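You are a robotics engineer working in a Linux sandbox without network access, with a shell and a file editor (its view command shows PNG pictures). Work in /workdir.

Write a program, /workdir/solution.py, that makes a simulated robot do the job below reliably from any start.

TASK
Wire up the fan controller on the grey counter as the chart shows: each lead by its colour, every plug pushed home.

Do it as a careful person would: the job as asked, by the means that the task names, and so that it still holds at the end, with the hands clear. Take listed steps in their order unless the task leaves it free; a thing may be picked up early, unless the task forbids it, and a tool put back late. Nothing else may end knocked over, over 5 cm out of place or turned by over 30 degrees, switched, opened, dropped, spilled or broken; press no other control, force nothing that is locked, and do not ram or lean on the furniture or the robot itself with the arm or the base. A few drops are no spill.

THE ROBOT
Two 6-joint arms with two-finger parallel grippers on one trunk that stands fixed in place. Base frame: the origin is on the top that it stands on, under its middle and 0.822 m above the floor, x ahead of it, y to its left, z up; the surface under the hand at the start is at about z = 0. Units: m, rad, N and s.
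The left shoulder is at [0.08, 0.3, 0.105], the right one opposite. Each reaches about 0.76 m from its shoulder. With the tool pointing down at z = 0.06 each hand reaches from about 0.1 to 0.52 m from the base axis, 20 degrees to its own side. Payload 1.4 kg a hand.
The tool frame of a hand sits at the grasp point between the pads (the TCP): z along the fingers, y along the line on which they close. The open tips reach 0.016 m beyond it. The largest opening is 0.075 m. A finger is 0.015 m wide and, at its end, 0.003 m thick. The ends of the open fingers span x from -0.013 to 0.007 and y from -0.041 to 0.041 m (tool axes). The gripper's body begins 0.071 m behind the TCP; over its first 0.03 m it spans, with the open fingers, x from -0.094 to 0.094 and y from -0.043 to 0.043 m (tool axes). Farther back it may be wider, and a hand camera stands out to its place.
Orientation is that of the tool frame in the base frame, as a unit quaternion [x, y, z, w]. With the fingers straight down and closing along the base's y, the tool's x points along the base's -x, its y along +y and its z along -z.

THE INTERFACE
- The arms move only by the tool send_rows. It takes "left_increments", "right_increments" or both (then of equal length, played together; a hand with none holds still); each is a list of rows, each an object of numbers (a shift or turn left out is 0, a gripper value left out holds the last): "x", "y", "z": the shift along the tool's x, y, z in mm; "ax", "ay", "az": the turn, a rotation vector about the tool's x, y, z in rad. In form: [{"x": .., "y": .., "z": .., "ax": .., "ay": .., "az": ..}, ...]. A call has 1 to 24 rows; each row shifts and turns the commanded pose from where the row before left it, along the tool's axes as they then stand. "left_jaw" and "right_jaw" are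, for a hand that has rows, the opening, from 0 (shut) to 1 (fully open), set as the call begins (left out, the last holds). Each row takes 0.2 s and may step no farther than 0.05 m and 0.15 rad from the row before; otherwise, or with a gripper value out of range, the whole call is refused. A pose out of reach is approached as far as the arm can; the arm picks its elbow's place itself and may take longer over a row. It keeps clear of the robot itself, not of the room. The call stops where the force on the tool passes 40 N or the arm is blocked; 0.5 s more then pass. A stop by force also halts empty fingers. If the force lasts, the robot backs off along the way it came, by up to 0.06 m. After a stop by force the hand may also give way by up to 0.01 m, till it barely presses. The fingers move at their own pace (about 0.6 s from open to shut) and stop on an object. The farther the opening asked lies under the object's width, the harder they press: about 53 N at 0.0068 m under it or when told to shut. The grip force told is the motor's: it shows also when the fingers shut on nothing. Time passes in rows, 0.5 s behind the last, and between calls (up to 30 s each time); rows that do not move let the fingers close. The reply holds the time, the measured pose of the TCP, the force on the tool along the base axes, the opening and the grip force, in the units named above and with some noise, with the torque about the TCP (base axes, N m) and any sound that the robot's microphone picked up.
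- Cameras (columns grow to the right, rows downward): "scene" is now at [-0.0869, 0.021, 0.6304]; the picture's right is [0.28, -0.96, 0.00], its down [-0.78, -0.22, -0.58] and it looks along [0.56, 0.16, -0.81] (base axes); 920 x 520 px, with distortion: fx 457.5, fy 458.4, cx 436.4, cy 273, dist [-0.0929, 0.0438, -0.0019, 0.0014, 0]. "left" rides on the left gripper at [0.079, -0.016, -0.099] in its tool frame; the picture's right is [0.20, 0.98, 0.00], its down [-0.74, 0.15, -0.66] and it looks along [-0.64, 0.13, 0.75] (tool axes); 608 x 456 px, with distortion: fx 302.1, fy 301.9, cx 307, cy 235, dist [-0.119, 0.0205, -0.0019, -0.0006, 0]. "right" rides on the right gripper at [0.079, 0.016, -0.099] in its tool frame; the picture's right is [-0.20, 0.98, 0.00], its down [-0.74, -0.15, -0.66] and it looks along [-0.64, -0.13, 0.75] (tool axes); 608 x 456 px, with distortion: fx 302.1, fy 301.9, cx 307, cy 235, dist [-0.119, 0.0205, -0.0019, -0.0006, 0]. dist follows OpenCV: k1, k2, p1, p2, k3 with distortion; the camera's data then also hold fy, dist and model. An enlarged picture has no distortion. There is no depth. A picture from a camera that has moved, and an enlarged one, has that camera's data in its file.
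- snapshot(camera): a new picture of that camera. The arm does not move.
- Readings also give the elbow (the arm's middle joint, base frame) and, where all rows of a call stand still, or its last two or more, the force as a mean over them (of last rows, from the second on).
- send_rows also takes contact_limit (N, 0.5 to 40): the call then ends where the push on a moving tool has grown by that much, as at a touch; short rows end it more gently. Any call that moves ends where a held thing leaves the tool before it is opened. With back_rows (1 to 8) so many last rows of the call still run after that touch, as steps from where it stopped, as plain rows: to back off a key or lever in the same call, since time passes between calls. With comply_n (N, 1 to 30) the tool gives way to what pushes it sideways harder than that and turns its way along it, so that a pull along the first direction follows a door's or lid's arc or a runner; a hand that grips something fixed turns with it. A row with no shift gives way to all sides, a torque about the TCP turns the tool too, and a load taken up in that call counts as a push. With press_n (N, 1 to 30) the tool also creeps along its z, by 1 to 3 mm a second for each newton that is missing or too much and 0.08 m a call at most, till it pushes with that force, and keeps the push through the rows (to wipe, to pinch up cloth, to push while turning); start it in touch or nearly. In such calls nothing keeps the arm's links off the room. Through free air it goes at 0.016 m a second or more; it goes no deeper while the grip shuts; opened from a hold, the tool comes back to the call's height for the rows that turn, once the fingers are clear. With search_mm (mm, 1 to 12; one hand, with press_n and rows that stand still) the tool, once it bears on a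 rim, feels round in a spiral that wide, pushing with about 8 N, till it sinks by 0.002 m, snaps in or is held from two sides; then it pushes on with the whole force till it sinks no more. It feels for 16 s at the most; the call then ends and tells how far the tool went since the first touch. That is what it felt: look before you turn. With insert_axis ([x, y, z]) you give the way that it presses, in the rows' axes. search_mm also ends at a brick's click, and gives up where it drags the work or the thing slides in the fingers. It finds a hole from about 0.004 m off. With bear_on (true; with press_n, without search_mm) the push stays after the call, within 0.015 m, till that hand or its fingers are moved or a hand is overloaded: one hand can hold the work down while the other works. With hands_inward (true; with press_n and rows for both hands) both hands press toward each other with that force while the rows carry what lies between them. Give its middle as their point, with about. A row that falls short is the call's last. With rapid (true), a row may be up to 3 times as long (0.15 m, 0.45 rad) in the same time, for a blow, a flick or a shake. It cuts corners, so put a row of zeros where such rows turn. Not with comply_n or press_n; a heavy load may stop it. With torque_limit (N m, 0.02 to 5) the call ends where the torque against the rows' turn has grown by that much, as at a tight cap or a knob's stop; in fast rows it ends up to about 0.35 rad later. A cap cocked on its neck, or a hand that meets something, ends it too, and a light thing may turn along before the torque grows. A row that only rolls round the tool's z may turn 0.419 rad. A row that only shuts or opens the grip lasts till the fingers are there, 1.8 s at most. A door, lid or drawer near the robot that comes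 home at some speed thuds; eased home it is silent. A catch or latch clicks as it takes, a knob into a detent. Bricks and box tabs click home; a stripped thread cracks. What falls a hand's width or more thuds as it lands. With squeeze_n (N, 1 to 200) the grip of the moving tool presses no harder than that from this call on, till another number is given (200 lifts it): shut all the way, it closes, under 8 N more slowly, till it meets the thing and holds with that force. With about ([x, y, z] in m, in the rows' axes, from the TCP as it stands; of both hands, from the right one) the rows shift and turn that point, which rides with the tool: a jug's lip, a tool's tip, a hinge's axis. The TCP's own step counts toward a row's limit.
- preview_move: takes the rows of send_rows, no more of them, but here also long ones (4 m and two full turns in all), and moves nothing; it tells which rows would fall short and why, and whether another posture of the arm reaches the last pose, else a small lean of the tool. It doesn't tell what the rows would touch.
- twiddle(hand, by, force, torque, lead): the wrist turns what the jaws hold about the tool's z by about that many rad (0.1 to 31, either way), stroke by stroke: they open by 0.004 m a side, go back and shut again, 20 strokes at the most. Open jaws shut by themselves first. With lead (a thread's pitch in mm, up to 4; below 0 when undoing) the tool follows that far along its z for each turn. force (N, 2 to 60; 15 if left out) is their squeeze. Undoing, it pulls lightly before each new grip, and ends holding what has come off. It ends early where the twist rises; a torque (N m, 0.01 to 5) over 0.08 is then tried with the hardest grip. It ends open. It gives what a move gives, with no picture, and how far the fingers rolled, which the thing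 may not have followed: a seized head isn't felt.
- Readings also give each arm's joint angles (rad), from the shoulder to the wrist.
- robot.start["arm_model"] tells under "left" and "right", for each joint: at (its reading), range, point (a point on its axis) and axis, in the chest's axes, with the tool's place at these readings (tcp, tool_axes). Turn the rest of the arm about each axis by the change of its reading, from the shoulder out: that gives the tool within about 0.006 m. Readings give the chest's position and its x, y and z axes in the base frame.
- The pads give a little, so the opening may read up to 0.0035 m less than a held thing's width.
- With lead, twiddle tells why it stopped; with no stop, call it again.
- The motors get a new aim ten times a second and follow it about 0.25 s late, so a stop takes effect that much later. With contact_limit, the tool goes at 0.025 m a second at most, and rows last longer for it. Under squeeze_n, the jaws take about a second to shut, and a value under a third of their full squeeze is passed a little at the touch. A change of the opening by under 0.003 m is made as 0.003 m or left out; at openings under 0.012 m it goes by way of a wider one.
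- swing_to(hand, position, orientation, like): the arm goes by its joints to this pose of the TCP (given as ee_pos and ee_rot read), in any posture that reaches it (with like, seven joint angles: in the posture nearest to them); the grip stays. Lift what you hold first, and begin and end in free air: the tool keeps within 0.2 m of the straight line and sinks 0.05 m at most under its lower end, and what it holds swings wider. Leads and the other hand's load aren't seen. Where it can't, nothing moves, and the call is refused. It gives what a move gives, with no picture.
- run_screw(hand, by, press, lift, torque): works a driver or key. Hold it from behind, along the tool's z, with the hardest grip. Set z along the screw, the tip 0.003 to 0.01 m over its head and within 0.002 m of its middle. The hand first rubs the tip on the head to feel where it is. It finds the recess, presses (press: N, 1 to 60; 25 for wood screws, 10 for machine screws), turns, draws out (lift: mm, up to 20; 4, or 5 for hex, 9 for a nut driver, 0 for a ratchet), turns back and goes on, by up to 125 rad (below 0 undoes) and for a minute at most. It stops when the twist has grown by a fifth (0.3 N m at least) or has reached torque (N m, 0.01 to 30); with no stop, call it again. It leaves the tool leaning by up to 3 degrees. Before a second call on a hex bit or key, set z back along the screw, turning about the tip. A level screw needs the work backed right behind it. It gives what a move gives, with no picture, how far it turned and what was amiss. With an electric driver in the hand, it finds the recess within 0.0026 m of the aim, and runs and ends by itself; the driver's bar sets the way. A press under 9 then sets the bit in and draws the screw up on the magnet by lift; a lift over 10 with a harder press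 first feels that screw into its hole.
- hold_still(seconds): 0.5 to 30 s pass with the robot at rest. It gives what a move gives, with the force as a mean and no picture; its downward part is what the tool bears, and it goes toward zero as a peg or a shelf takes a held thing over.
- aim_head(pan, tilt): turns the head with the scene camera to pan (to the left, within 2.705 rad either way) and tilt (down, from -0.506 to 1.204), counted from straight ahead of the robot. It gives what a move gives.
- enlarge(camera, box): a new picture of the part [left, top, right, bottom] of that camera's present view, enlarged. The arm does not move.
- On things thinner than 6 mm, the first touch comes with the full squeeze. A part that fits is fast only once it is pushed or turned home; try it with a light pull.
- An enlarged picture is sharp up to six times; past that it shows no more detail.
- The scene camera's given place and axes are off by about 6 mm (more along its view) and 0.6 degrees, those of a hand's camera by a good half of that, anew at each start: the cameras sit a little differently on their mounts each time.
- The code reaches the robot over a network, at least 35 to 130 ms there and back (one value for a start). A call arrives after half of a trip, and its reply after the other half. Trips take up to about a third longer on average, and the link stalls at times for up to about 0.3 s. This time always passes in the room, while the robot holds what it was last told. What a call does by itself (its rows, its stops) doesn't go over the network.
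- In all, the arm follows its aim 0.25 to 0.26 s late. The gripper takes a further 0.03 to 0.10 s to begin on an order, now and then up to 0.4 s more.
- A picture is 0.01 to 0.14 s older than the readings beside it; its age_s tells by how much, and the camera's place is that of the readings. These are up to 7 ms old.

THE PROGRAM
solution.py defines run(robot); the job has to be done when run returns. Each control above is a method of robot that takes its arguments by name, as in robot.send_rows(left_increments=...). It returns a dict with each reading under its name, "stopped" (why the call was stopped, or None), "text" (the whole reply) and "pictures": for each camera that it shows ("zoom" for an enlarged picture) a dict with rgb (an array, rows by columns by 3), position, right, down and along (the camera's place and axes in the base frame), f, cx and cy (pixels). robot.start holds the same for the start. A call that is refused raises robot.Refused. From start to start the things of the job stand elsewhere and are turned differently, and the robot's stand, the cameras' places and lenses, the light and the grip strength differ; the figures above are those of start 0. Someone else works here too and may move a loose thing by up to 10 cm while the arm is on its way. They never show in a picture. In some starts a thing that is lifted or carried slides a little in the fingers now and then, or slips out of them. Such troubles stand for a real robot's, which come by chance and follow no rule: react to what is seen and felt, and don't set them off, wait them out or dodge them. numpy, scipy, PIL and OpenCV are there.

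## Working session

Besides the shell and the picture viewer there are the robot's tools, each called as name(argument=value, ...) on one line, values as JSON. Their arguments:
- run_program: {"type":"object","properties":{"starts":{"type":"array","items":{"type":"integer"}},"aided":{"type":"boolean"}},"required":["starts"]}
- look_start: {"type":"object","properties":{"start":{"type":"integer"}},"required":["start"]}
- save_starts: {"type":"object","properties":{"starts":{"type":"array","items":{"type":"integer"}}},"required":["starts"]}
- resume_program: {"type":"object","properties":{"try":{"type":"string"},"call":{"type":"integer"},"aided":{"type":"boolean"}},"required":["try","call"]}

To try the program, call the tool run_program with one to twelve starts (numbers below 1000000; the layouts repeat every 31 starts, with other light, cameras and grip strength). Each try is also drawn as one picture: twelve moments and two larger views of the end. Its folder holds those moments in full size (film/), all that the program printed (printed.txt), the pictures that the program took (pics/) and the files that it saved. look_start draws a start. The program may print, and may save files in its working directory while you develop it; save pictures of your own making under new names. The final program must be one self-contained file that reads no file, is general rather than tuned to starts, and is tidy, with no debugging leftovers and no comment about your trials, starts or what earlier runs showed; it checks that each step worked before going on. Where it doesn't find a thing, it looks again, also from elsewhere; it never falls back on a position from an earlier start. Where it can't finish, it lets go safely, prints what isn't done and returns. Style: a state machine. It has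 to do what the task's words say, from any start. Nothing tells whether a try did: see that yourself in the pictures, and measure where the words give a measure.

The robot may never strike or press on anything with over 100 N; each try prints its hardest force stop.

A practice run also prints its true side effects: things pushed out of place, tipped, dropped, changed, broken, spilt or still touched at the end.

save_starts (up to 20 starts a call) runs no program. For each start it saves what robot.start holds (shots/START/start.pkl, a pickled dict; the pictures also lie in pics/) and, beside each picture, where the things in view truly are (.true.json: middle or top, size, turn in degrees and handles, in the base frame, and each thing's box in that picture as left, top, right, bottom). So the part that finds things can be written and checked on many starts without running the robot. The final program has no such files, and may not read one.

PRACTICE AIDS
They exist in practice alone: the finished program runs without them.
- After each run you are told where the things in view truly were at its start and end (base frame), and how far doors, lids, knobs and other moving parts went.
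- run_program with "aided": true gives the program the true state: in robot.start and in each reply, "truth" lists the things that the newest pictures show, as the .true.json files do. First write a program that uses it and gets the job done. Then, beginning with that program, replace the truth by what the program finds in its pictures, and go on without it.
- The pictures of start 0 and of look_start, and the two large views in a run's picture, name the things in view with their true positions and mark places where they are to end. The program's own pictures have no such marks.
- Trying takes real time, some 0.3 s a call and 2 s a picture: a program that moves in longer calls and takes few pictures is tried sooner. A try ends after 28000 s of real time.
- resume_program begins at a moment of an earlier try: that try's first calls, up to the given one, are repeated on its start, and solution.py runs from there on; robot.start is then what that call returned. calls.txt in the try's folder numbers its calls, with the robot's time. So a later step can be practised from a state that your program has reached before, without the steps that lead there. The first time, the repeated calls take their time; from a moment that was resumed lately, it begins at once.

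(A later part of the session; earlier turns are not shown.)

```bash
cd /workdir && sed -n 262,545p dev/parts/50_job.py
```

```text
                 if np.all(self.counter.to_panel(rest.centre)[:2] < [-0.085, -0.22])]
        for cost, rest in poses:
            grips = [Grip("right", tilt, 0, flipped) for tilt, flipped in product(LAY_TILTS, (False, True))]
            if plans := [Plan(cost + effort, plug, grip, rest) for grip in grips
                         if self.awkwardness(rest, grip) < 0.05 and (effort := self.effort(plug, grip)) < np.inf]:
                return plans
        return []

    def tug_plans(self, plug):
        """Ways to draw a plug into the open by its cable; an unseen one is taken to be far from the seated end."""
        counter, options = self.counter, []
        clutter = counter.clutter([colour for colour in PIN_LENGTH if colour != self.colour])
        for cable in counter.cable(self.colour):
            behind = (plug.centre - cable.centre) @ plug.axis if plug else 1
            away = (norm(cable.centre - plug.centre + 0.03 * plug.axis) if plug
                    else max(0.3 - norm(cable.centre - counter.socket(self.other_end)), 0) / 2)
            if behind > 0.026 and away < 0.13:
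                cost = 7 * away + 0.5 * ramp(clutter(cable.centre[None])[0], 0.02, 0.008)
                options += [(cost + self.effort(cable, grip := Grip(hand, tilt, 0, flipped)), cable, grip)
                            for hand, tilt, flipped in product(SIDE, LAY_TILTS[:3], (False, True))]
        for effort, cable, grip in sorted(options, key=lambda option: option[0])[:4]:
            poses = [pose for pose in self.resting_poses(plug or cable) if norm(pose[1].centre - (plug or cable).centre) > 0.07]
            if effort < np.inf and (plan := self.lay_plan(plug or cable, grip, poses, cable)):
                return [replace(plan, cost=plan.cost + effort + 0.5)]
        return []

    def hoist_plans(self, plug):
        """Ways to take the lead by the middle of its cable, clear of the other leads."""
        clutter = self.counter.clutter([colour for colour in PIN_LENGTH if colour != self.colour])
        return [Plan(cost + effort, cable, grip, cable) for cable in self.counter.cable(self.colour)
                if (cost := 15 * (0.23 - self.shorter_end(cable)) + 2 * ramp(clutter(cable.centre[None])[0], 0.025, 0.005)) < 2.5
                for hand, tilt, flipped in product(SIDE, LAY_TILTS, (False, True))
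                if (effort := self.effort(cable, grip := Grip(hand, tilt, 0, flipped)) + abs(tilt)) < np.inf]

    def shorter_end(self, cable):
        """How far a piece of the lead's cable is from its nearer plug."""
        return min(norm(cable.centre - plug.centre) for plug in self.plugs[:2])

    def lookout(self, point):
        """The arm and posture whose camera looks at this point from near and along the rows, high over the leads."""
        options = []
        for arm, turn, tilt, back, aside in product(self.arms.values(), np.linspace(-1.8, 1.8, 9), np.linspace(-0.6, 0.9, 5),
                                                    np.arange(-0.1, 0.4, 0.05), np.linspace(-0.12, 0.12, 5)):
            place = point + [-back, aside, LOOKOUT_HEIGHT]
            axes = tool_axes(bearing(shoulder(arm.hand) - place) + turn, tilt)
            if (joints := inverse(arm.hand, place, axes, 0.05)) is not None:
                sight = point - place - axes @ arm.lens.origin
                off_middle = norm(arm.lens.axes @ axes.T @ unit(sight) - [0, -0.15, 1])
                crowding = ramp(self.counter.clearance(place, axes), 0.04, 0.02) + ramp(joints[2], 2.3, 2.6)
                options.append((norm(sight[:2]) + abs(sight[0]) + max(off_middle, 0.2) + crowding, arm, joints))
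        return min(options, key=lambda option: option[0])[1:]

    def find_plugs(self):
        """The loose plugs of the present lead in the scene picture."""
        counter = self.counter
        self.plugs = counter.loose_plugs(self.colour, counter.view, counter.colour_map(self.colour), counter.grey)
        return self.plugs

    def tries_at(self, plug):
        """How often a plug was tried for at this place."""
        return sum(norm(centre - plug.centre) < 0.015 for centre, _ in self.tries)

    def choose(self, planner, plugs):
        """Gets ready for the cheapest plan that the planner has for these plugs; the state that begins it, or None."""
        options = [(plan.cost + (15 * max(0.8 - plug.score, 0) if plug else 0), plan) for plug in plugs for plan in planner(plug)]
        if not options:
            return None
        self.planner, self.plan = planner, min(options, key=lambda option: option[0])[1]
        self.tries.append((self.plan.plug.centre, self.plan.grip))
        self.use(self.arms[self.plan.grip.hand])
        self.held, self.turnings, self.stalls, self.approaches, self.sweeps = None, 0, 0, 0, 0
        return self.tug if isinstance(self.plan.plug, Cable) else self.pick

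    # ---- looking with the hand camera

    def sight_plug(self, expected, width, *ranges):
        """The loose plug that is expected; it is sought within these ranges of place, heading and depth in turn."""
        view = self.arm.look_at(expected.centre, width)
        mask, found = view.colour_map(self.colour, self.arm.grey, True), []
        for reach, turn, depth in ranges:
            found.append(Plug(*fit_loose_plug(view, mask, self.colour, expected.centre, expected.axis, reach, turn, depth)))
            if found[-1].score > 0.82:
                break
        return max(found, key=lambda plug: plug.score)

    def sight_held(self, usual, doubt, width=180):
        """Fits the plug in the fingers in a close picture, which it returns."""
        arm = self.arm
        if not arm.holds_plug():
            raise Setback("the plug has left the fingers")
        view = arm.look(held_pose(usual[None] - [0.004, 0, 0, 0, 0, 0])[0][0], width)
        mask = view.colour_map(self.colour, arm.grey, True)
        fit = fit_held_plug(view, mask, self.colour, usual, doubt)
        if fit[1] < (self.held.score - 0.12 if self.held else 0.8):
            other = fit_held_plug(view, mask, self.colour, usual, DOUBT_SLIPPED)
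            fit = other if other[1] > max(fit[1] + 0.12, 0.72) else fit
        if fit[1] > max(0.55, self.held.score - 0.3 if doubt is DOUBT_FIRM else 0):
            self.held = Held(self.colour, *fit)
        elif doubt is not DOUBT_FIRM:
            raise Setback("the plug is not properly in the fingers")
        return view

    def sight_socket(self, doubt, width=180):
        """Fits the held plug and the socket's ring, whose face also tells the true vertical; False if the ring is hidden."""
        view = self.sight_held(self.held.pose, DOUBT_FIRM, width)
        arm, held = self.arm, self.held
        hidden = np.zeros(view.rgb.shape[:2], np.uint8)
        corners = np.hstack(ridge_points(view, held.front[None], held.axis[None], held.pose[5:], (0, BODY)))[0]
        cv2.fillConvexPoly(hidden, cv2.convexHull(corners.astype(np.int32)), 1)
        view, hidden = arm.in_base(view, self.axes), cv2.dilate(hidden, np.ones((7, 7))) > 0
        fit = fit_ring(view, self.ring, self.ring_radius, doubt, hidden, arm.grey)
        if fit[2] < 0.55 and doubt is not RING_SOUGHT and self.depth < -0.002:
            other = fit_ring(view, self.ring, self.ring_radius, RING_ASTRAY, hidden, arm.grey)
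            fit = other if other[2] > max(fit[2] + 0.15, 0.5) else fit
        ring, up, score = fit
        if seen := score > (0.5 if doubt is RING_SOUGHT else 0.3):
            righting = turn_between(up, UP)
            self.ring, self.level = arm.place + righting @ (ring - arm.place), righting @ self.level
        return seen

    def gauge_ring(self):
        """Corrects the ring's distance from the camera while the pin's tip rests on it."""
        scale = np.clip(1 + self.depth / (self.camera - self.ring)[2], 0.95, 1.05)
        self.ring, self.ring_radius = self.camera + scale * (self.ring - self.camera), scale * self.ring_radius

    @property
    def axes(self):
        """The tool's true axes."""
        return self.level @ self.arm.axes

    @property
    def camera(self):
        return self.arm.place + self.axes @ self.arm.lens.origin

    @property
    def to_hole(self):
        """The way from the pin's tip to the middle of the socket's face."""
        return self.ring - self.arm.place - self.axes @ self.held.tip

    @property
    def depth(self):
        return self.to_hole[2]

    @property
    def miss(self):
        return norm(self.to_hole[:2])

    @property
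    def sunk(self):
        """How deep the pin looks to be in the hole and how far beside it, whatever their distances from the camera."""
        axis, sight = self.axes @ self.held.axis, self.ring - self.camera
        along, _, aside = np.linalg.solve(np.column_stack([axis, sight, unit(np.cross(axis, sight))]), self.to_hole)
        return -along, abs(aside)

    @property
    def way_in(self):
        """Straight down; after a jam a little to and fro in the one direction that the camera judges less well."""
        return unit(0.07 * (0, 0, 1, -1)[self.jams % 4] * direction(bearing(self.axes[:, 0])) - UP)

    @property
    def lean(self):
        """How far the pin points from its way in."""
        return norm(self.axes @ self.held.axis - self.way_in)

    # ---- states

    def prepare(self):
        for arm in self.arms.values():
            arm.calibrate()
            self.park(arm)
        for pan, tilt in ((0.28, 0.98), (0.2, 0.9), (0.36, 1.04)):
            self.counter.aim(pan, tilt)
            if self.counter.find_devices():
                return self.survey
        print("Not done: the controller and its devices were not found.")
        return None

    def survey(self):
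        """Sees which plugs are in their sockets, chooses the next empty one and finds a plug for it."""
        counter = self.counter
        for arm in self.arms.values():
            self.park(arm)
        counter.photograph()
        if state := self.untangle():
            return state
        if self.clearings:
            return self.clear_away
        for name in [name for name in counter.seated if counter.looks_empty(name)]:
            print(f"The plug in {name} has come out.")
            del counter.seated[name]
        empty = [(colour, socket, other) for colour, *ends in WIRING for socket, other in (ends, ends[::-1])
                 if socket not in counter.seated and self.attempts[colour] < 20]
        if not empty:
            return self.finish
        self.colour, self.socket, self.other_end = min(empty, key=lambda entry: self.attempts[entry[0]] // 14)
        self.attempts[self.colour] += 1
        self.seating = self.seating_grips()
        plugs = [plug for plug in self.find_plugs() if self.tries_at(plug) < 4]
        if self.other_end not in counter.seated and len(plugs) > 1 and self.attempts[self.colour] < 7:
            if state := self.choose(self.plans, filter(self.leaves_well, plugs[:2])) or self.choose(self.spread_plans, plugs[:2]):
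                return state
        return self.choose(self.plans, plugs) or self.search

    def untangle(self):
        """Gets ready to hoist a loose lead that lies under one that is to be wired after it; else None."""
        seated = list(self.counter.seated.values())
        if any(seated.count(colour) == 1 for colour in seated):
            return None
        loose = [lead for lead in WIRING[::-1] if lead[0] not in seated]
        for index, (self.colour, self.socket, self.other_end) in enumerate(loose):
            if (self.hoistings[self.colour] < 3 and self.counter.covered(self.colour, [colour for colour, *_ in loose[:index]])
                    and self.find_plugs() and (state := self.choose(self.hoist_plans, self.plugs[:1]))):
                self.hoistings[self.colour] += 1
                return state
        return None

    def clear_away(self):
        """Takes the plugs that lie behind the controller's right end into the open, before arches hang over them."""
        for self.colour, self.socket, self.other_end in WIRING[2:]:
            for plug in sorted(self.find_plugs()[:2], key=lambda plug: plug.centre[0]):
                x, y, _ = self.counter.to_panel(plug.centre)
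                if plug.score > 0.72 and x > 0.04 and -0.32 < y < 0 and (state := self.choose(self.clearing_plans, [plug])):
                    self.clearings -= 1
                    return state
        self.clearings = 0
        self.tries.clear()
        return self.survey

    def search(self):
        """Looks for the plug with the hand cameras, from above and behind the cases; else it is drawn out by its cable."""
        counter = self.counter
        stations = counter.to_base([(0.11, 0.17, 0), (0.11, 0, 0), (0.11, -0.24, 0), (-0.1, 0.22, 0), (-0.1, -0.15, 0)])
        doubtful = []
        for station in sorted(stations, key=lambda station: norm(station - counter.socket(self.socket))):
            arm, posture = self.lookout(station)
            self.use(arm)
            if not arm.follow([at_height(arm.hand, arm.posture, LOOKOUT_HEIGHT + 0.02), posture]):
                raise Setback("the arm was stopped on its way")
            view = arm.look_round()
            grey = arm.grey * np.median(view.rgb) / arm.grey.mean()
            plugs = [plug for plug in counter.loose_plugs(self.colour, view, view.colour_map(self.colour, grey), grey)
                     if self.tries_at(plug) < 3]
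            if state := self.choose(self.plans, [plug for plug in plugs if plug.score > 0.8]):
                return state
            doubtful += plugs
        self.attempts[self.colour] += 1
        if state := self.choose(self.tug_plans, [None]) or self.choose(self.plans, doubtful):
            return state
        raise Setback("no plug is seen where a hand can take it")

    def pick(self):
        """Comes down over the plug in steps, looking each time, and takes it near its rear end."""
        arm, planned, grip = self.arm, self.plan.plug, self.plan.grip
        expected = Plug(arm.own_place(planned.centre), planned.axis)
        place, axes = expected.grasp(grip)
        self.travel(place - 0.05 * axes[:, 2], axes, opening=PICK_OPENING)
        plug = self.sight_plug(expected, 400, (0.024, 0.6, 0.005), (0.06, np.pi, 0.01))
        shift = plug.centre - expected.centre
        found = Plug(planned.centre + shift * (norm(shift) > 0.018), plug.axis)
        awkward = self.awkwardness(found, grip) > self.awkwardness(planned, grip) + 0.3
        if plug.score > 0.63 and planned.score < 1 and (awkward or plug.axis @ planned.axis < 0.95):
            first_try = self.tries.pop()
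            if state := self.choose(self.planner, [found]):
                return state
            self.tries.append(first_try)
        for height, width in ((0.022, 220), (0.012, 200), (0.012, 200), (0.012, 200)):
            if plug.score < 0.63:
                raise Setback("the plug is not where it was")
            place = self.hover(plug, grip, height)
            if height < 0.02:
                arm.lower(place - 0.004 * UP)
            seen = self.sight_plug(plug, width, (0.012, 0.3, 0.003), (0.025, 0.6, 0.008))
            plug = seen if seen.score > 0.6 or height > 0.02 else plug
            if height < 0.02:
                error = plug.grasp(grip)[0] - arm.place
                if error[2] > -0.0035 and abs(error @ plug.axis) < 0.0035 and norm(error[:2]) < 0.006:
                    break
                if -0.013 < error[2] < -0.0035:
                    arm.grip(2 * PICK_OPENING)  # wipes aside what lies under a finger
                arm.shift(0.014 * UP)
        else:
            raise Setback("the fingers do not get down round the plug")
        arm.grip(0, squeeze_n=FIRM_GRIP)
        if not arm.holds_plug():
```

```bash
cd /workdir && cat dev/parts/00_head.py && cat dev/parts/30_arm.py
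```

```text
"""Wires the fan controller: each plug is picked up, stood upright in the fingers and pushed into its socket."""
import re
from dataclasses import dataclass, replace
from itertools import pairwise, permutations, product

import cv2
import numpy as np
from numpy.linalg import norm
from scipy.spatial.transform import Rotation

# The chart, in an order that takes the upper leads first and keeps finished arches of cable behind the working arm.
WIRING = [("red", "controller POWER", "battery POWER"), ("blue", "controller FAN", "blower FAN"),
          ("white", "controller ALARM", "buzzer ALARM"), ("orange", "battery LIGHT", "grill LIGHT"),
          ("green", "controller MEAT", "hub MEAT"), ("yellow", "controller PIT", "hub PIT")]

# The leads: hue range in degrees, and the measures of their plugs.
HUES = {"red": (-14, 12), "orange": (17, 35), "yellow": (39, 76), "green": (115, 160), "blue": (205, 240)}
PIN_LENGTH = {"yellow": 0.014, "green": 0.014, "white": 0.014, "blue": 0.0095, "red": 0.0095, "orange": 0.0095}
PIN_RADIUS = {"yellow": 0.00175, "green": 0.00175, "white": 0.00175, "blue": 0.00275, "red": 0.00275, "orange": 0.00275}
TAPER, TIP_SHARE = 0.0019, 0.55  # the length of a pin's tapered end, and what is left of its radius there
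BODY, RADIUS, CORNER_RADIUS, CHAMFER = 0.028, 0.0056, 0.006, 0.00065
BOOT = [(-0.029, 0.0039), (-0.037, 0.0029)]  # two places along the boot, from the body's front, and its radii there
CABLE_RADIUS = 0.002
LEAD_LENGTH = 0.53  # from tip to tip
TETHER = 0.35  # how far from its seated end a lead's free plug may be taken

# The screwed-down devices, measured from the controller's middle socket: sockets (x, y), blocks (x0, x1, y0, y1, top).
RING_RADIUS, TOP = 0.0095, 0.040
SOCKETS = {
    "controller PIT": (0, 0.1), "controller MEAT": (0, 0.05), "controller ALARM": (0, 0),
    "controller FAN": (0, -0.05), "controller POWER": (0, -0.1),
    "hub PIT": (0.1825, 0.249), "hub MEAT": (0.1825, 0.193), "buzzer ALARM": (0.1825, 0.0705),
    "blower FAN": (0.1825, -0.0595), "battery POWER": (0.1825, -0.1915), "battery LIGHT": (0.1825, -0.2475),
    "grill LIGHT": (0.1825, -0.369)}
CASES = np.array([(-0.034, 0.075, -0.124, 0.124, TOP), (0.149, 0.222, 0.162, 0.279, TOP),
                  (0.149, 0.222, 0.033, 0.107, TOP), (0.149, 0.222, -0.099, -0.018, TOP),
                  (0.149, 0.222, -0.278, -0.160, TOP), (0.149, 0.222, -0.405, -0.331, TOP)])
TABS = np.array([(0.008, 0.032, -0.146, 0.146, 0.005), (0.173, 0.198, -0.427, 0.301, 0.005)])
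BACKDROP = np.array([(0.230, 0.290, 0.239, 0.259, 0.135), (0.230, 0.290, 0.183, 0.203, 0.135),  # probes
                     (0.222, 0.262, 0.048, 0.092, 0.07), (0.222, 0.295, -0.138, -0.020, 0.045),  # beacon, blower
                     (0.220, 0.290, -0.379, -0.359, 0.14), (0.265, 0.325, -0.397, -0.341, 0.135),  # lamp
                     (0.285, 0.400, -0.300, 0.220, 0.50)])  # chart

# The robot: links, joint ranges, and what stands on the counter (base frame).
SIDE = {"left": 1, "right": -1}
UPPER_ARM, FOREARM, FOREARM_BEND, WRIST, HAND = 0.264, 0.2522, 0.2403, 0.074, np.array([0.044, 0.0, 0.166])
JOINT_LOW = np.array([-2.58, -1.535, 0.55, -1.535, -1.535, -2.059])
JOINT_HIGH = np.array([2.58, 2.059, 3.054, 1.535, 1.535, 2.059])
WRIST_STIFFNESS = np.array([13.0, 11.0, 9.0])
JOINT_LAG = np.array([2.0, 5.0, 4.0, 9.0, 9.0, 8.0]) / 1000  # how far friction leaves a joint behind its command
PARK = {"left": np.array([1.45, 0.25, 1.1, 1.3, 0.0, 0.0]), "right": np.array([-0.9, -0.2, 1.5, 1.4, 0.0, 0.0])}
ROBOT_FEET = np.array([(0.0, 0.125, 0.24, 0.36, 0.165), (0.0, 0.125, -0.36, -0.24, 0.165),
                       (0.02, 0.10, 0.20, 0.40, 0.02), (0.02, 0.10, -0.40, -0.20, 0.02),
                       (-0.10, 0.07, -0.07, 0.07, 0.70)])

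# The hand (tool frame): edges of an open finger, balls (x, y, z, radius) that fill a finger and the rest.
FINGER_EDGES = np.array([
    [[0.0045, 0.0373, 0.0158], [-0.0036, 0.0373, 0.0159]], [[-0.0033, 0.0373, 0.0164], [-0.0134, 0.0375, 0.0061]],
    [[0.0072, 0.0368, 0.0152], [0.0070, 0.0387, -0.0199]], [[0.0072, 0.0402, 0.0144], [0.0069, 0.0442, -0.0069]]])
FINGER_ENDS = np.array(list(product((-0.013, 0.007), (-0.012, 0.012), (0.016,))))  # their corners as they come down round a plug
FINGER_BALLS = np.vstack([[(0.001, 0.002, 0.011, 0.004), (0.001, 0.004, -0.020, 0.006), (-0.003, 0.012, -0.050, 0.012)],
                          np.linspace((-0.012, 0.002, 0.001, 0.004), (-0.086, 0.008, -0.068, 0.006), 7)])
HAND_BALLS = np.array([(x, y, -0.092, 0.02) for x in (-0.074, -0.044, -0.012) for y in (-0.023, 0.023)]
                      + [(-0.044, 0, -0.13, 0.04), (-0.044, 0, -0.18, 0.04), (0.04, 0, -0.11, 0.02),
                         (0.088, -0.012, -0.11, 0.02), (0.088, 0.012, -0.11, 0.02)])
PINCH = np.array([0.001, 0.0, 0.011])  # where the pads hold a plug
REACH = 0.0215  # how far the plug's body is to stand out from there
FULL_OPENING, PICK_OPENING = 0.075, 0.020
LIGHT_GRIP, CABLE_GRIP, FIRM_GRIP = 6, 20, 200
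LOOKOUT_HEIGHT = 0.18
TOUCH_FORCE, ENTRY_FORCE, HOME_FORCE, GREATEST_FORCE = 4.5, 11, 15, 27
PICK_ANGLES = np.radians([35, 46, 57, 66, 76, 88])  # between the fingers and a plug as it is taken
PICK_TILT = 0.6  # tilted farther, the fingers' backs meet the counter
PICK_ROLLS, LAY_TILTS = (0, 0.25, -0.25), np.radians([0, 15, -15, 30, -30])
INSERT_TILTS = np.radians(np.arange(11, 37, 3))
STEEPEST_TILT, EASY_LEAN, GREATEST_LEAN = np.radians([40, 34, 60])
PIVOT = np.array([-0.005, 0.0, 0.011])  # about where the rear end of its body lies, on which it turns in a light grip
GREATEST_SWING, PART_SWING, LAST_LEAN = np.radians([48, 35, 15])  # a longer swing is made in parts, or the soft arm overshoots
WALL_SLIDE = 0.003  # how far the tip is drawn up the wall in a swing

# How far off a held plug may be from the expected reach, offset, side, angle and slew.
DOUBT_TAKEN = np.array([0.005, 0.004, 0.001, 0.18, 0.025])
DOUBT_FIRM = np.array([0.0007, 0.0007, 0.001, 0.03, 0.025])
DOUBT_SLIPPED = np.array([0.007, 0.005, 0.001, 0.60, 0.025])

# How far off a socket's ring may be from where it is expected: across the view, along it and in lean.
RING_SOUGHT, RING_ASTRAY = (0.026, 0.015, 0.14), (0.009, 0.015, 0.14)
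RING_NEARED, RING_KNOWN = (0.007, 0.006, 0.04), (0.007, 0.002, 0.012)

UP = np.array([0.0, 0.0, 1.0])


class Setback(Exception):
    """A step did not work; the job goes on from a fresh look."""


def unit(vectors):
    return vectors / np.maximum(norm(vectors, axis=-1, keepdims=True), 1e-12)


def ramp(values, zero, one):
    return np.clip((values - zero) / (one - zero), 0, 1)


def wrap(angle):
    return (angle + np.pi) % (2 * np.pi) - np.pi


def lattice(*values):
    """Every combination of these values, one to a row."""
    return np.stack(np.meshgrid(*values), axis=-1).reshape(-1, len(values))


def bearing(vector):
    return np.arctan2(vector[1], vector[0])


def direction(heading, rise=0.0):
    return np.stack([np.cos(heading) * np.cos(rise), np.sin(heading) * np.cos(rise), np.sin(rise) + 0 * heading], axis=-1)


# --------------------------------------------------------------------------- the arms

def enlarge(robot, camera, box):
    reply = robot.enlarge(camera=camera, box=[int(round(edge)) for edge in box])
    return View.of(reply["pictures"]["zoom"])


def mosaic(robot, camera, low, high):
    """The part of a camera's view between two corners, taken in four enlargements."""
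    size = (high - low) * 0.51
    return stitch([enlarge(robot, camera, [*corner, *(corner + size)]) for corner in product(*zip(low, high - size))])


class Arm:
    """One arm: its readings, the pose that it was last told, and its hand camera."""

    def __init__(self, robot, hand):
        self.robot, self.hand = robot, hand
        self.heard = ""
        self.read(robot.start)
        self.told = self.place, self.axes
        picture = robot.start["pictures"][hand]
        lens = View.of(picture)
        self.lens = View(lens.rgb, (lens.origin - self.place) @ self.axes, lens.axes @ self.axes, lens.focal, lens.centre)
        self.grey = None
        self.offsets = []  # places as the scene camera gave them, and how far off this hand found them
        self.parked = False

    def read(self, reply):
        hand, side = self.hand, SIDE[self.hand]
        self.place = np.array(reply[hand + "_ee_pos"], float)
        self.axes = Rotation.from_quat(reply[hand + "_ee_rot"]).as_matrix()
        self.force = np.array(reply[hand + "_wrist_force"], float)
        self.opening = reply[hand + "_gripper_width"]
        angles = reply[hand + "_joint angles"]
        self.joints = np.array([-side * angles[0], angles[1], angles[3], angles[4],
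                                -side * (angles[5] - np.pi / 2), -side * angles[6]])
        self.stopped = reply.get("stopped")
        self.heard += "".join(line for line in reply.get("text", "").splitlines() if line.startswith("heard"))

    @property
    def posture(self):
        """The joint angles that the arm was last told."""
        joints = inverse(self.hand, *self.told, -0.5)
        return self.joints if joints is None else joints

    def play(self, poses, step, rest=0, opening=None, **options):
        """Leads the tool along straight lines through poses; False if it was stopped or fell short."""
        if opening is not None:
            options[self.hand + "_jaw"] = opening / FULL_OPENING
        path = [self.told]
        for place, axes in poses:
            start, start_axes = path[-1]
            turn = Rotation.from_matrix(start_axes.T @ axes).as_rotvec()
            count = int(np.ceil(max(norm(place - start) / step, norm(turn) / 0.14)))
            path += [(start + (place - start) * part, start_axes @ Rotation.from_rotvec(turn * part).as_matrix())
                     for part in np.arange(1, count + 1) / max(count, 1)]
        path += path[-1:] * rest
        return all(self.send(path[first:first + 25], options) for first in range(0, len(path) - 1, 24))

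    def send(self, path, options):
        rows = [dict(zip(("x", "y", "z", "ax", "ay", "az"), map(float, [
            *(end[0] - start[0]) @ start[1] * 1000, *Rotation.from_matrix(start[1].T @ end[1]).as_rotvec()])))
                for start, end in zip(path, path[1:])]
        reply = self.robot.send_rows(**{self.hand + "_increments": rows}, **options)
        self.read(reply)
        self.told, self.parked = path[-1], False
        if "out of reach" in reply["text"]:
            self.told = self.place, self.axes
            return False
        if self.stopped:
            named = re.search(r"stopped in row (\d+)", reply["text"])
            row = max(int(named[1]), 1) if named else len(rows)
            (start, _), (end, axes) = path[row - 1:row + 1]
            line = unit(end - start)
            self.told = end + line * (line @ (self.place - end)), axes
        return not self.stopped

    def shift(self, offset, turn=np.eye(3), step=0.02, **options):
        """Shifts and turns the told pose (base axes)."""
        return self.play([(self.told[0] + offset, turn @ self.told[1])], step, **options)

    def rise(self, height, step=0.01):
        """Lifts the tool; the hand swings outward where the wrist could not follow otherwise."""
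        return self.follow([at_height(self.hand, self.posture, self.told[0][2] + height)], step)

    def where(self, point):
        """Where the readings put a point of the tool."""
        return self.place + self.axes @ point

    def steer(self, point, goal, turn=np.eye(3), step=0.004):
        """Takes a point of the tool from where the readings put it to a goal."""
        return self.shift(goal - self.place - turn @ self.axes @ point, turn, step, rest=1)

    def lower(self, place):
        """Lowers the tool toward a place in short steps; False if it comes to bear on something."""
        resting, way = self.force[2], place - self.place
        count = int(np.ceil(norm(way) / 0.004))
        for _ in range(count):
            if not self.shift(way / count) or self.force[2] - resting > TOUCH_FORCE:
                return False
        return True

    def grip(self, opening, **options):
        self.play([], 1, rest=4, opening=opening, **options)

    def follow(self, postures, step=0.03, **options):
        """Goes through postures along straight lines of the joints."""
        poses = []
        for start, end in zip([self.posture, *postures], postures):
            for count in range(1, 200):
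                leg = [forward(self.hand, start + (end - start) * part / count) for part in range(count + 1)]
                if all(norm(a[0] - b[0]) < step and np.trace(a[1].T @ b[1]) > 1 + 2 * np.cos(0.13)
                       for a, b in zip(leg, leg[1:])):
                    break
            poses += leg[1:]
        return self.play(poses, step, **options)

    def solve(self, place, axes):
        joints = inverse(self.hand, place, axes, -0.05)
        if joints is None:
            raise Setback("the place is out of reach")
        return joints

    def settle(self, offset, turn=np.eye(3)):
        """Shifts and turns the tool finely: each joint arrives as if the hand sank, so that it always lags alike."""
        place, axes = self.told[0] + offset, turn @ self.told[1]
        joints = self.solve(place, axes)
        rising = self.solve(place + 0.006 * UP, axes) - joints
        run_up = np.where(rising < -1e-6, -1, 1) * np.maximum(abs(rising), 2.5 * JOINT_LAG)
        return self.follow([joints + run_up, joints], step=0.004, rest=2)

    def bear(self, place, axes, point, force):
        """Goes toward a pose with the soft wrist braced for a downward push of a point of the tool."""
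        joints = self.solve(place, axes)
        joints[3:] -= force * jacobian(self.hand, joints, point)[2, 3:] / WRIST_STIFFNESS
        return self.follow([joints], step=0.003, rest=1)

    def own_place(self, place):
        """Where this arm's readings will put a place that the scene camera gave."""
        weights = [1 / (0.05 ** 2 + norm(place - seen) ** 2) for seen, _ in self.offsets]
        return place + sum(weight * offset for weight, (_, offset) in zip(weights, self.offsets)) / (5 + sum(weights))

    def holds_plug(self):
        return 0.0075 < self.opening < 0.0135

    def look(self, point, width):
        """An enlargement round a point (tool frame), that many of the camera's pixels wide; a view in the tool frame."""
        size = np.array(self.lens.rgb.shape[1::-1], float)
        half = size * min(width / size[0], 1) / 2
        middle = np.clip(self.lens.project(point), half, size - half)
        view = enlarge(self.robot, self.hand, [*(middle - half), *(middle + half)])
        return View(view.rgb, self.lens.origin, self.lens.axes, view.focal, view.centre)

    def in_base(self, view, axes):
        return View(view.rgb, self.place + axes @ view.origin, view.axes @ axes.T, view.focal, view.centre)

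    def look_at(self, point, width):
        return self.in_base(self.look((point - self.place) @ self.axes, width), self.axes)

    def look_round(self):
        """All that the hand camera sees, in the base frame."""
        view = mosaic(self.robot, self.hand, np.zeros(2), np.array(self.lens.rgb.shape[1::-1]))
        return self.in_base(View(view.rgb, self.lens.origin, self.lens.axes, view.focal, view.centre), self.axes)

    def calibrate(self):
        """Finds the hand camera's true place and the counter's colour in it, over three backgrounds."""
        side, views, greys = SIDE[self.hand], [], []
        for x, y in ((0.30, 0.28), (0.27, 0.26), (0.24, 0.24), (0.27, 0.20), (0.30, 0.16)):
            place, axes = np.array([x, y * side, 0.13]), tool_axes(-side * 1.9, 0.15)
            self.follow([self.solve(place, axes)], opening=FULL_OPENING)
            views.append(self.look(PINCH, 270))
            greys.append(np.median(views[-1].rgb[:150].reshape(-1, 3), axis=0))
            if len(views) >= 2:
                origin, score = fit_hand_camera(views)
                if score > 0.55:
                    self.lens.origin = origin
                    break
        self.grey = np.median(greys, axis=0)


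class Stroke:
    """A straight push of a pin's tip, down from where the arm stands, in steps of two millimetres."""

    def __init__(self, arm, tip, gap):
        self.arm, self.tip, self.travel = arm, tip, gap - 0.001
        (self.start, self.axes), self.resting = arm.told, arm.force[2]
        self.force, self.touched, arm.heard = 0, False, ""

    @property
    def snapped(self):
        return "snap" in self.arm.heard

    def advance(self, steps, limit):
        """Goes on by that many steps at most; True if the force has reached its limit. A snap lowers the limit."""
        for _ in range(steps):
            self.travel += 0.002
            self.arm.bear(self.start - self.travel * UP, self.axes, self.tip, (self.force + 3) * self.touched)
            self.force = self.arm.force[2] - self.resting
            self.touched |= self.force > TOUCH_FORCE
            if self.arm.stopped or self.force > min(limit, HOME_FORCE if self.snapped else limit):
                return True
        return False

    def ease(self):
        """Takes the load off and leaves the pin where it is."""
        for _ in range(4):
            self.travel -= max(0.0005 * self.force, 0.001)
            self.arm.bear(self.start - self.travel * UP, self.axes, self.tip, 0)
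            self.force = self.arm.force[2] - self.resting
            if self.force < 1.5:
                break
```

```bash
cd /workdir && cat /tmp/q43.py && cat dev/fits.py && sed -n 235,262p dev/parts/50_job.py && grep -n "def colour_map" -A26 dev/parts/20_vision.py && grep -n "def find_cable" -A30 dev/parts/20_vision.py
```

```text
import sys; sys.path.insert(0,'/workdir/dev')
from fits import *
import re,collections,os,itertools
by={}
for r in sorted(glob.glob('/workdir/runs/*_start*')):
    s=int(r.split('start')[-1])
    if os.path.exists(r+'/st/view20.pkl') or glob.glob(r+'/st/view1?.pkl'): by[s%31]=os.path.basename(r)
ims=[]
for k in sorted(by):
    run=by[k]; ns=sorted(int(f[:-4]) for f in os.listdir(f'/workdir/runs/{run}/st') if f[0]!='v')
    try: c,d=counter_at(run,[n for n in ns if n>=20][0])
    except Exception as e: print(k,run,e); continue
    dev=c.cover(np.vstack([CASES,TABS,BACKDROP]),0.004)
    M={}
    for col in PIN_LENGTH:
        m=((c.colour_map(col)>0.6)&~dev).astype(np.uint8)
        n,lab,st,cen=cv2.connectedComponentsWithStats(m)
        keep=[i for i in range(1,n) if st[i,4]>40 and c.resting_place(c.view,cen[i]) is not None and st[i,4]<12000]
        M[col]=cv2.dilate(np.isin(lab,keep).astype(np.uint8),np.ones((5,5),np.uint8))
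    for a,b in itertools.combinations(M,2):
        t=np.argwhere(M[a]&M[b])
        if len(t)>8 and (('white' not in (a,b) and (a,b) not in (('yellow','green'),('yellow','orange'))) or ((a,b)==('white','orange') and len(t)>300)):
            y,x=np.median(t,axis=0).astype(int)
            x0,y0=max(x-110,0),max(y-70,0)
            im=np.zeros((140,220,3),np.uint8); p=bgr(c.view)[y0:y0+140,x0:x0+220]; im[:p.shape[0],:p.shape[1]]=p
            im=cv2.resize(im,None,fx=2,fy=2,interpolation=cv2.INTER_CUBIC); cv2.putText(im,f'{k} {a} {b}',(4,22),0,0.7,(255,255,0),2); ims.append(im)
cols=4; ims+=[np.zeros_like(ims[0])]*(-len(ims)%cols)
cv2.imwrite('/workdir/view/m0.png',np.vstack([np.hstack(ims[i:i+cols]) for i in range(0,len(ims),cols)]))
import sys; sys.path.insert(0,'/workdir/dev')
from data import *
np.set_printoptions(precision=2,suppress=True,linewidth=200)
def fit(run,n,tag='held'):
    f=glob.glob('/workdir/runs/%s/fits/%04d_%s.pkl'%(run,n,tag))[0]; return fitf(f)
def fitf(f):
    j,o,a,fo,c,grey,colour,(args,r)=pickle.load(open(f,'rb'))
    return View(cv2.imdecode(j,1)[:,:,::-1].astype(np.float32),o,a,fo,c),grey,colour,args,r
def draw(view,p,colour):
    im=bgr(view)
    A,B=[c[0] for c in ridge_points(view,*held_pose(p[None]),p[5:],(0,BODY))]
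    for a,b in [*zip(A,B),*zip(A,A[1:]),*zip(B,B[1:])]: cv2.line(im,tuple((a*16).astype(int)),tuple((b*16).astype(int)),(255,0,255),1,cv2.LINE_AA,4)
    return im
def pic(run,call):
    d=sorted(glob.glob('/workdir/runs/%s'%run))[-1]
    ks=[int(l.split()[0]) for l in open(d+'/calls.txt') if l.split()[-1]=='enlarge']
    fs=sorted(glob.glob(d+'/pics/*_zoom.png'),key=lambda f:int(f.split('/')[-1].split('_')[0]))
    return View.of(load(fs[ks.index(call)-len(ks)]))
class Un(pickle.Unpickler):
    def find_class(s,m,n): return type(n,(),{}) if m in('__main__','dbg') else super().find_class(m,n)
def counter_at(run,n):
    d=Un(open(glob.glob('/workdir/runs/%s/st/%d.pkl'%(run,n))[0],'rb')).load(); c=Counter(None); vars(c).update(d['counter'])
    (j,*cam),fixed=pickle.load(open(d['view'],'rb')); c.view=View(cv2.imdecode(j,1)[:,:,::-1].astype(np.float32),*cam)
    c.fixed_colours={k:np.unpackbits(v)[:s[0]*s[1]].reshape(s)>0 for k,(v,s) in fixed.items()}; c.maps={}
    return c,d
def crop(V,p,half=70):
    u=np.maximum(V.project(p).astype(int)-half,0); return View(V.rgb[u[1]:u[1]+2*half,u[0]:u[0]+2*half],V.origin,V.axes,V.focal,V.centre-u)
def job_at(run,n):
    class R: start=pickle.load(open('/workdir/shots/0/start.pkl','rb'))
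    j=Job(R); j.counter,d=counter_at(run,n); vars(j).update(d['job'])
    for h,a in j.arms.items(): vars(a).update(d['arms'][h])
    j.arm=j.arms.get(d['hand']); return j
def pd(p): return '%.2f %s t%d r%d f%d %s'%(p.cost,p.grip.hand,np.degrees(p.grip.tilt),np.degrees(p.grip.roll),p.grip.flipped,(list((p.rest.centre[:2]*1000).round().astype(int).tolist()),int(np.degrees(p.rest.heading))) if p.rest else '')
            found += self.tug_plans(plug)
        haul = 1.5 * norm(plug.centre - self.counter.socket(self.socket))
        return [replace(plan, cost=plan.cost + haul) for plan in found if plan.cost < np.inf]

    def twin(self, plug):
        """The other plug of a lead that is loose at both ends."""
        return max(self.plugs[:2], key=lambda other: norm(other.centre - plug.centre))

    def leaves_well(self, plug):
        """Whether a lead's other plug will stay where it can be taken, while this one goes to the present socket."""
        other = self.twin(plug)
        far = self.socket.startswith("controller") and norm(other.centre - self.counter.socket(self.socket)) > 0.22
        clinging = self.planner == self.spread_plans
        return self.counter.in_the_open(other) and (far and not clinging or norm(other.centre - plug.centre) > 0.11)

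    def spread_plans(self, plug):
        """Ways to open a lead out: one plug is laid well away from the other, which can then go to the present socket."""
        socket, other, poses = self.counter.socket(self.socket), self.twin(plug), []
        for cost, rest, spring in self.resting_poses(plug):
            apart, span, depth = norm(rest.centre - other.centre), norm(rest.centre - socket), self.counter.to_panel(rest.centre)[0]
            if 0.14 < apart < 0.3 and 0.13 < span < 0.38 and depth < -0.09:
                poses.append((cost + 5 * (max(0.18 - apart, 0) + max(span - 0.33, 0) + max(depth + 0.11, 0)), rest, spring))
        return self.lay_plans(plug, sorted(poses, key=lambda pose: pose[0]))

    def clearing_plans(self, plug):
        """Ways for the right hand to lay a plug in the open on its own side."""
        poses = [(cost, rest) for cost, rest, _ in self.resting_poses(plug)
                 if np.all(self.counter.to_panel(rest.centre)[:2] < [-0.085, -0.22])]
44:    def colour_map(self, colour, grey, shaded=False):
45-        """How much each pixel looks like that lead (0 to 1); grey is the counter's colour in this camera.
46-
47-        Where white may be shaded, every grey counts as 1 and what is brighter than its surroundings as 2.
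48-        """
49-        rgb = np.minimum(cv2.GaussianBlur(self.rgb, (0, 0), 0.7) / grey, 255 / grey.max()).astype(np.float32)
50-        hue, saturation, value = cv2.split(cv2.cvtColor(rgb, cv2.COLOR_RGB2HSV))
51-        if colour == "white":
52-            if shaded:
53-                return (ramp(value, 0.15, 0.3) * ramp(saturation, 0.45, 0.3)
54-                        * (1 + ramp(value / np.median(value), 1.15, 1.45)))
55-            brightness = rgb.mean(axis=2)
56-            sheen = np.maximum(cv2.medianBlur(np.minimum(80 * brightness, 255).astype(np.uint8), 71) / np.float32(80), 1)
57-            return ramp(brightness / sheen, 1.13, 1.32) * ramp(saturation, 0.30, 0.20)
58-        low, high = HUES[colour]
59-        hue = (hue + 60) % 360 - 60
60-        return (ramp(hue, low - 3, low + 2) * ramp(hue, high + 3, high - 2)
61-                * ramp(saturation * np.maximum(value, 1), 0.2, 0.4) * ramp(value, 0.2, 0.4))
62-
63-    def edge_map(self, floor=0.035):
64-        """Edge tensors (xx, xy, yy) that reach 1 on any clear edge, faint or strong."""
65-        image = cv2.GaussianBlur(np.sqrt(self.rgb + 10), (0, 0), 1.2)
66-        dx, dy = (cv2.Sobel(image, cv2.CV_32F, i, 1 - i, scale=0.125) for i in (1, 0))
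67-        tensor = np.dstack([(a * b).mean(axis=2) for a, b in ((dx, dx), (dx, dy), (dy, dy))])
68-        strongest = cv2.dilate(tensor[..., 0] + tensor[..., 2], np.ones((7, 7), np.uint8))
69-        return tensor / (strongest + floor ** 2)[..., None]
70-
210:def find_cable(view, mask, middle, reach):
211-    """Straight pieces of cable round a point, taken to lie on the counter, as (centre, axis); the clearest first."""
212-    steps = np.arange(-reach, reach, 0.0015)
213-    points = lattice(middle[0] + steps, middle[1] + steps, [CABLE_RADIUS])
214-    points = points[sample(mask, view.project(points)) > 0.6]
215-    if not len(points):
216-        return []
217-    axes = direction(np.radians(np.arange(0, 180, 12)))
218-    lines = points[:, None, None] + np.linspace(-0.011, 0.011, 7)[:, None] * axes[:, None]
219-    core, left, right = (sample(mask, view.project(lines + aside * np.cross(UP, axes)[:, None])).mean(axis=2)
220-                         for aside in (0, 0.0045, -0.0045))
221-    scores, pieces = core - (left + right) / 2, []
222-    for index in np.argsort(-scores.max(axis=1)):
223-        if scores[index].max() > 0.65 and all(norm(points[index] - centre) > 0.012 for centre, _ in pieces):
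224-            pieces.append((points[index], axes[scores[index].argmax()]))
225-    return pieces
226-
227-
228-def fit_hand_camera(views):
229-    """Where a hand camera truly sits (tool frame), from the edges of the open fingers; also the fit's score."""
230-    edges = sum(view.edge_map() for view in views) / len(views)
231-    lines = np.concatenate([FINGER_EDGES, FINGER_EDGES * [1, -1, 1]])
232-
233-    def score(shifts, edges):
234-        ends = views[0].project(lines - shifts[:, None, None, :])
235-        return edge_support(edges, ends[:, :, 0], ends[:, :, 1], 12).mean(axis=1)
236-
237-    grid = lattice(*[np.linspace(-0.012, 0.012, 21)] * 3)
238-    fits = [climb(lambda shifts: score(shifts, edges), shift, [0.0007] * 3, 6, 80)
239-            for shift in grid[np.argsort(-score(grid, widen(edges, 3)))[:8]]]
240-    shift, value = max(fits, key=lambda fit: fit[1])
```

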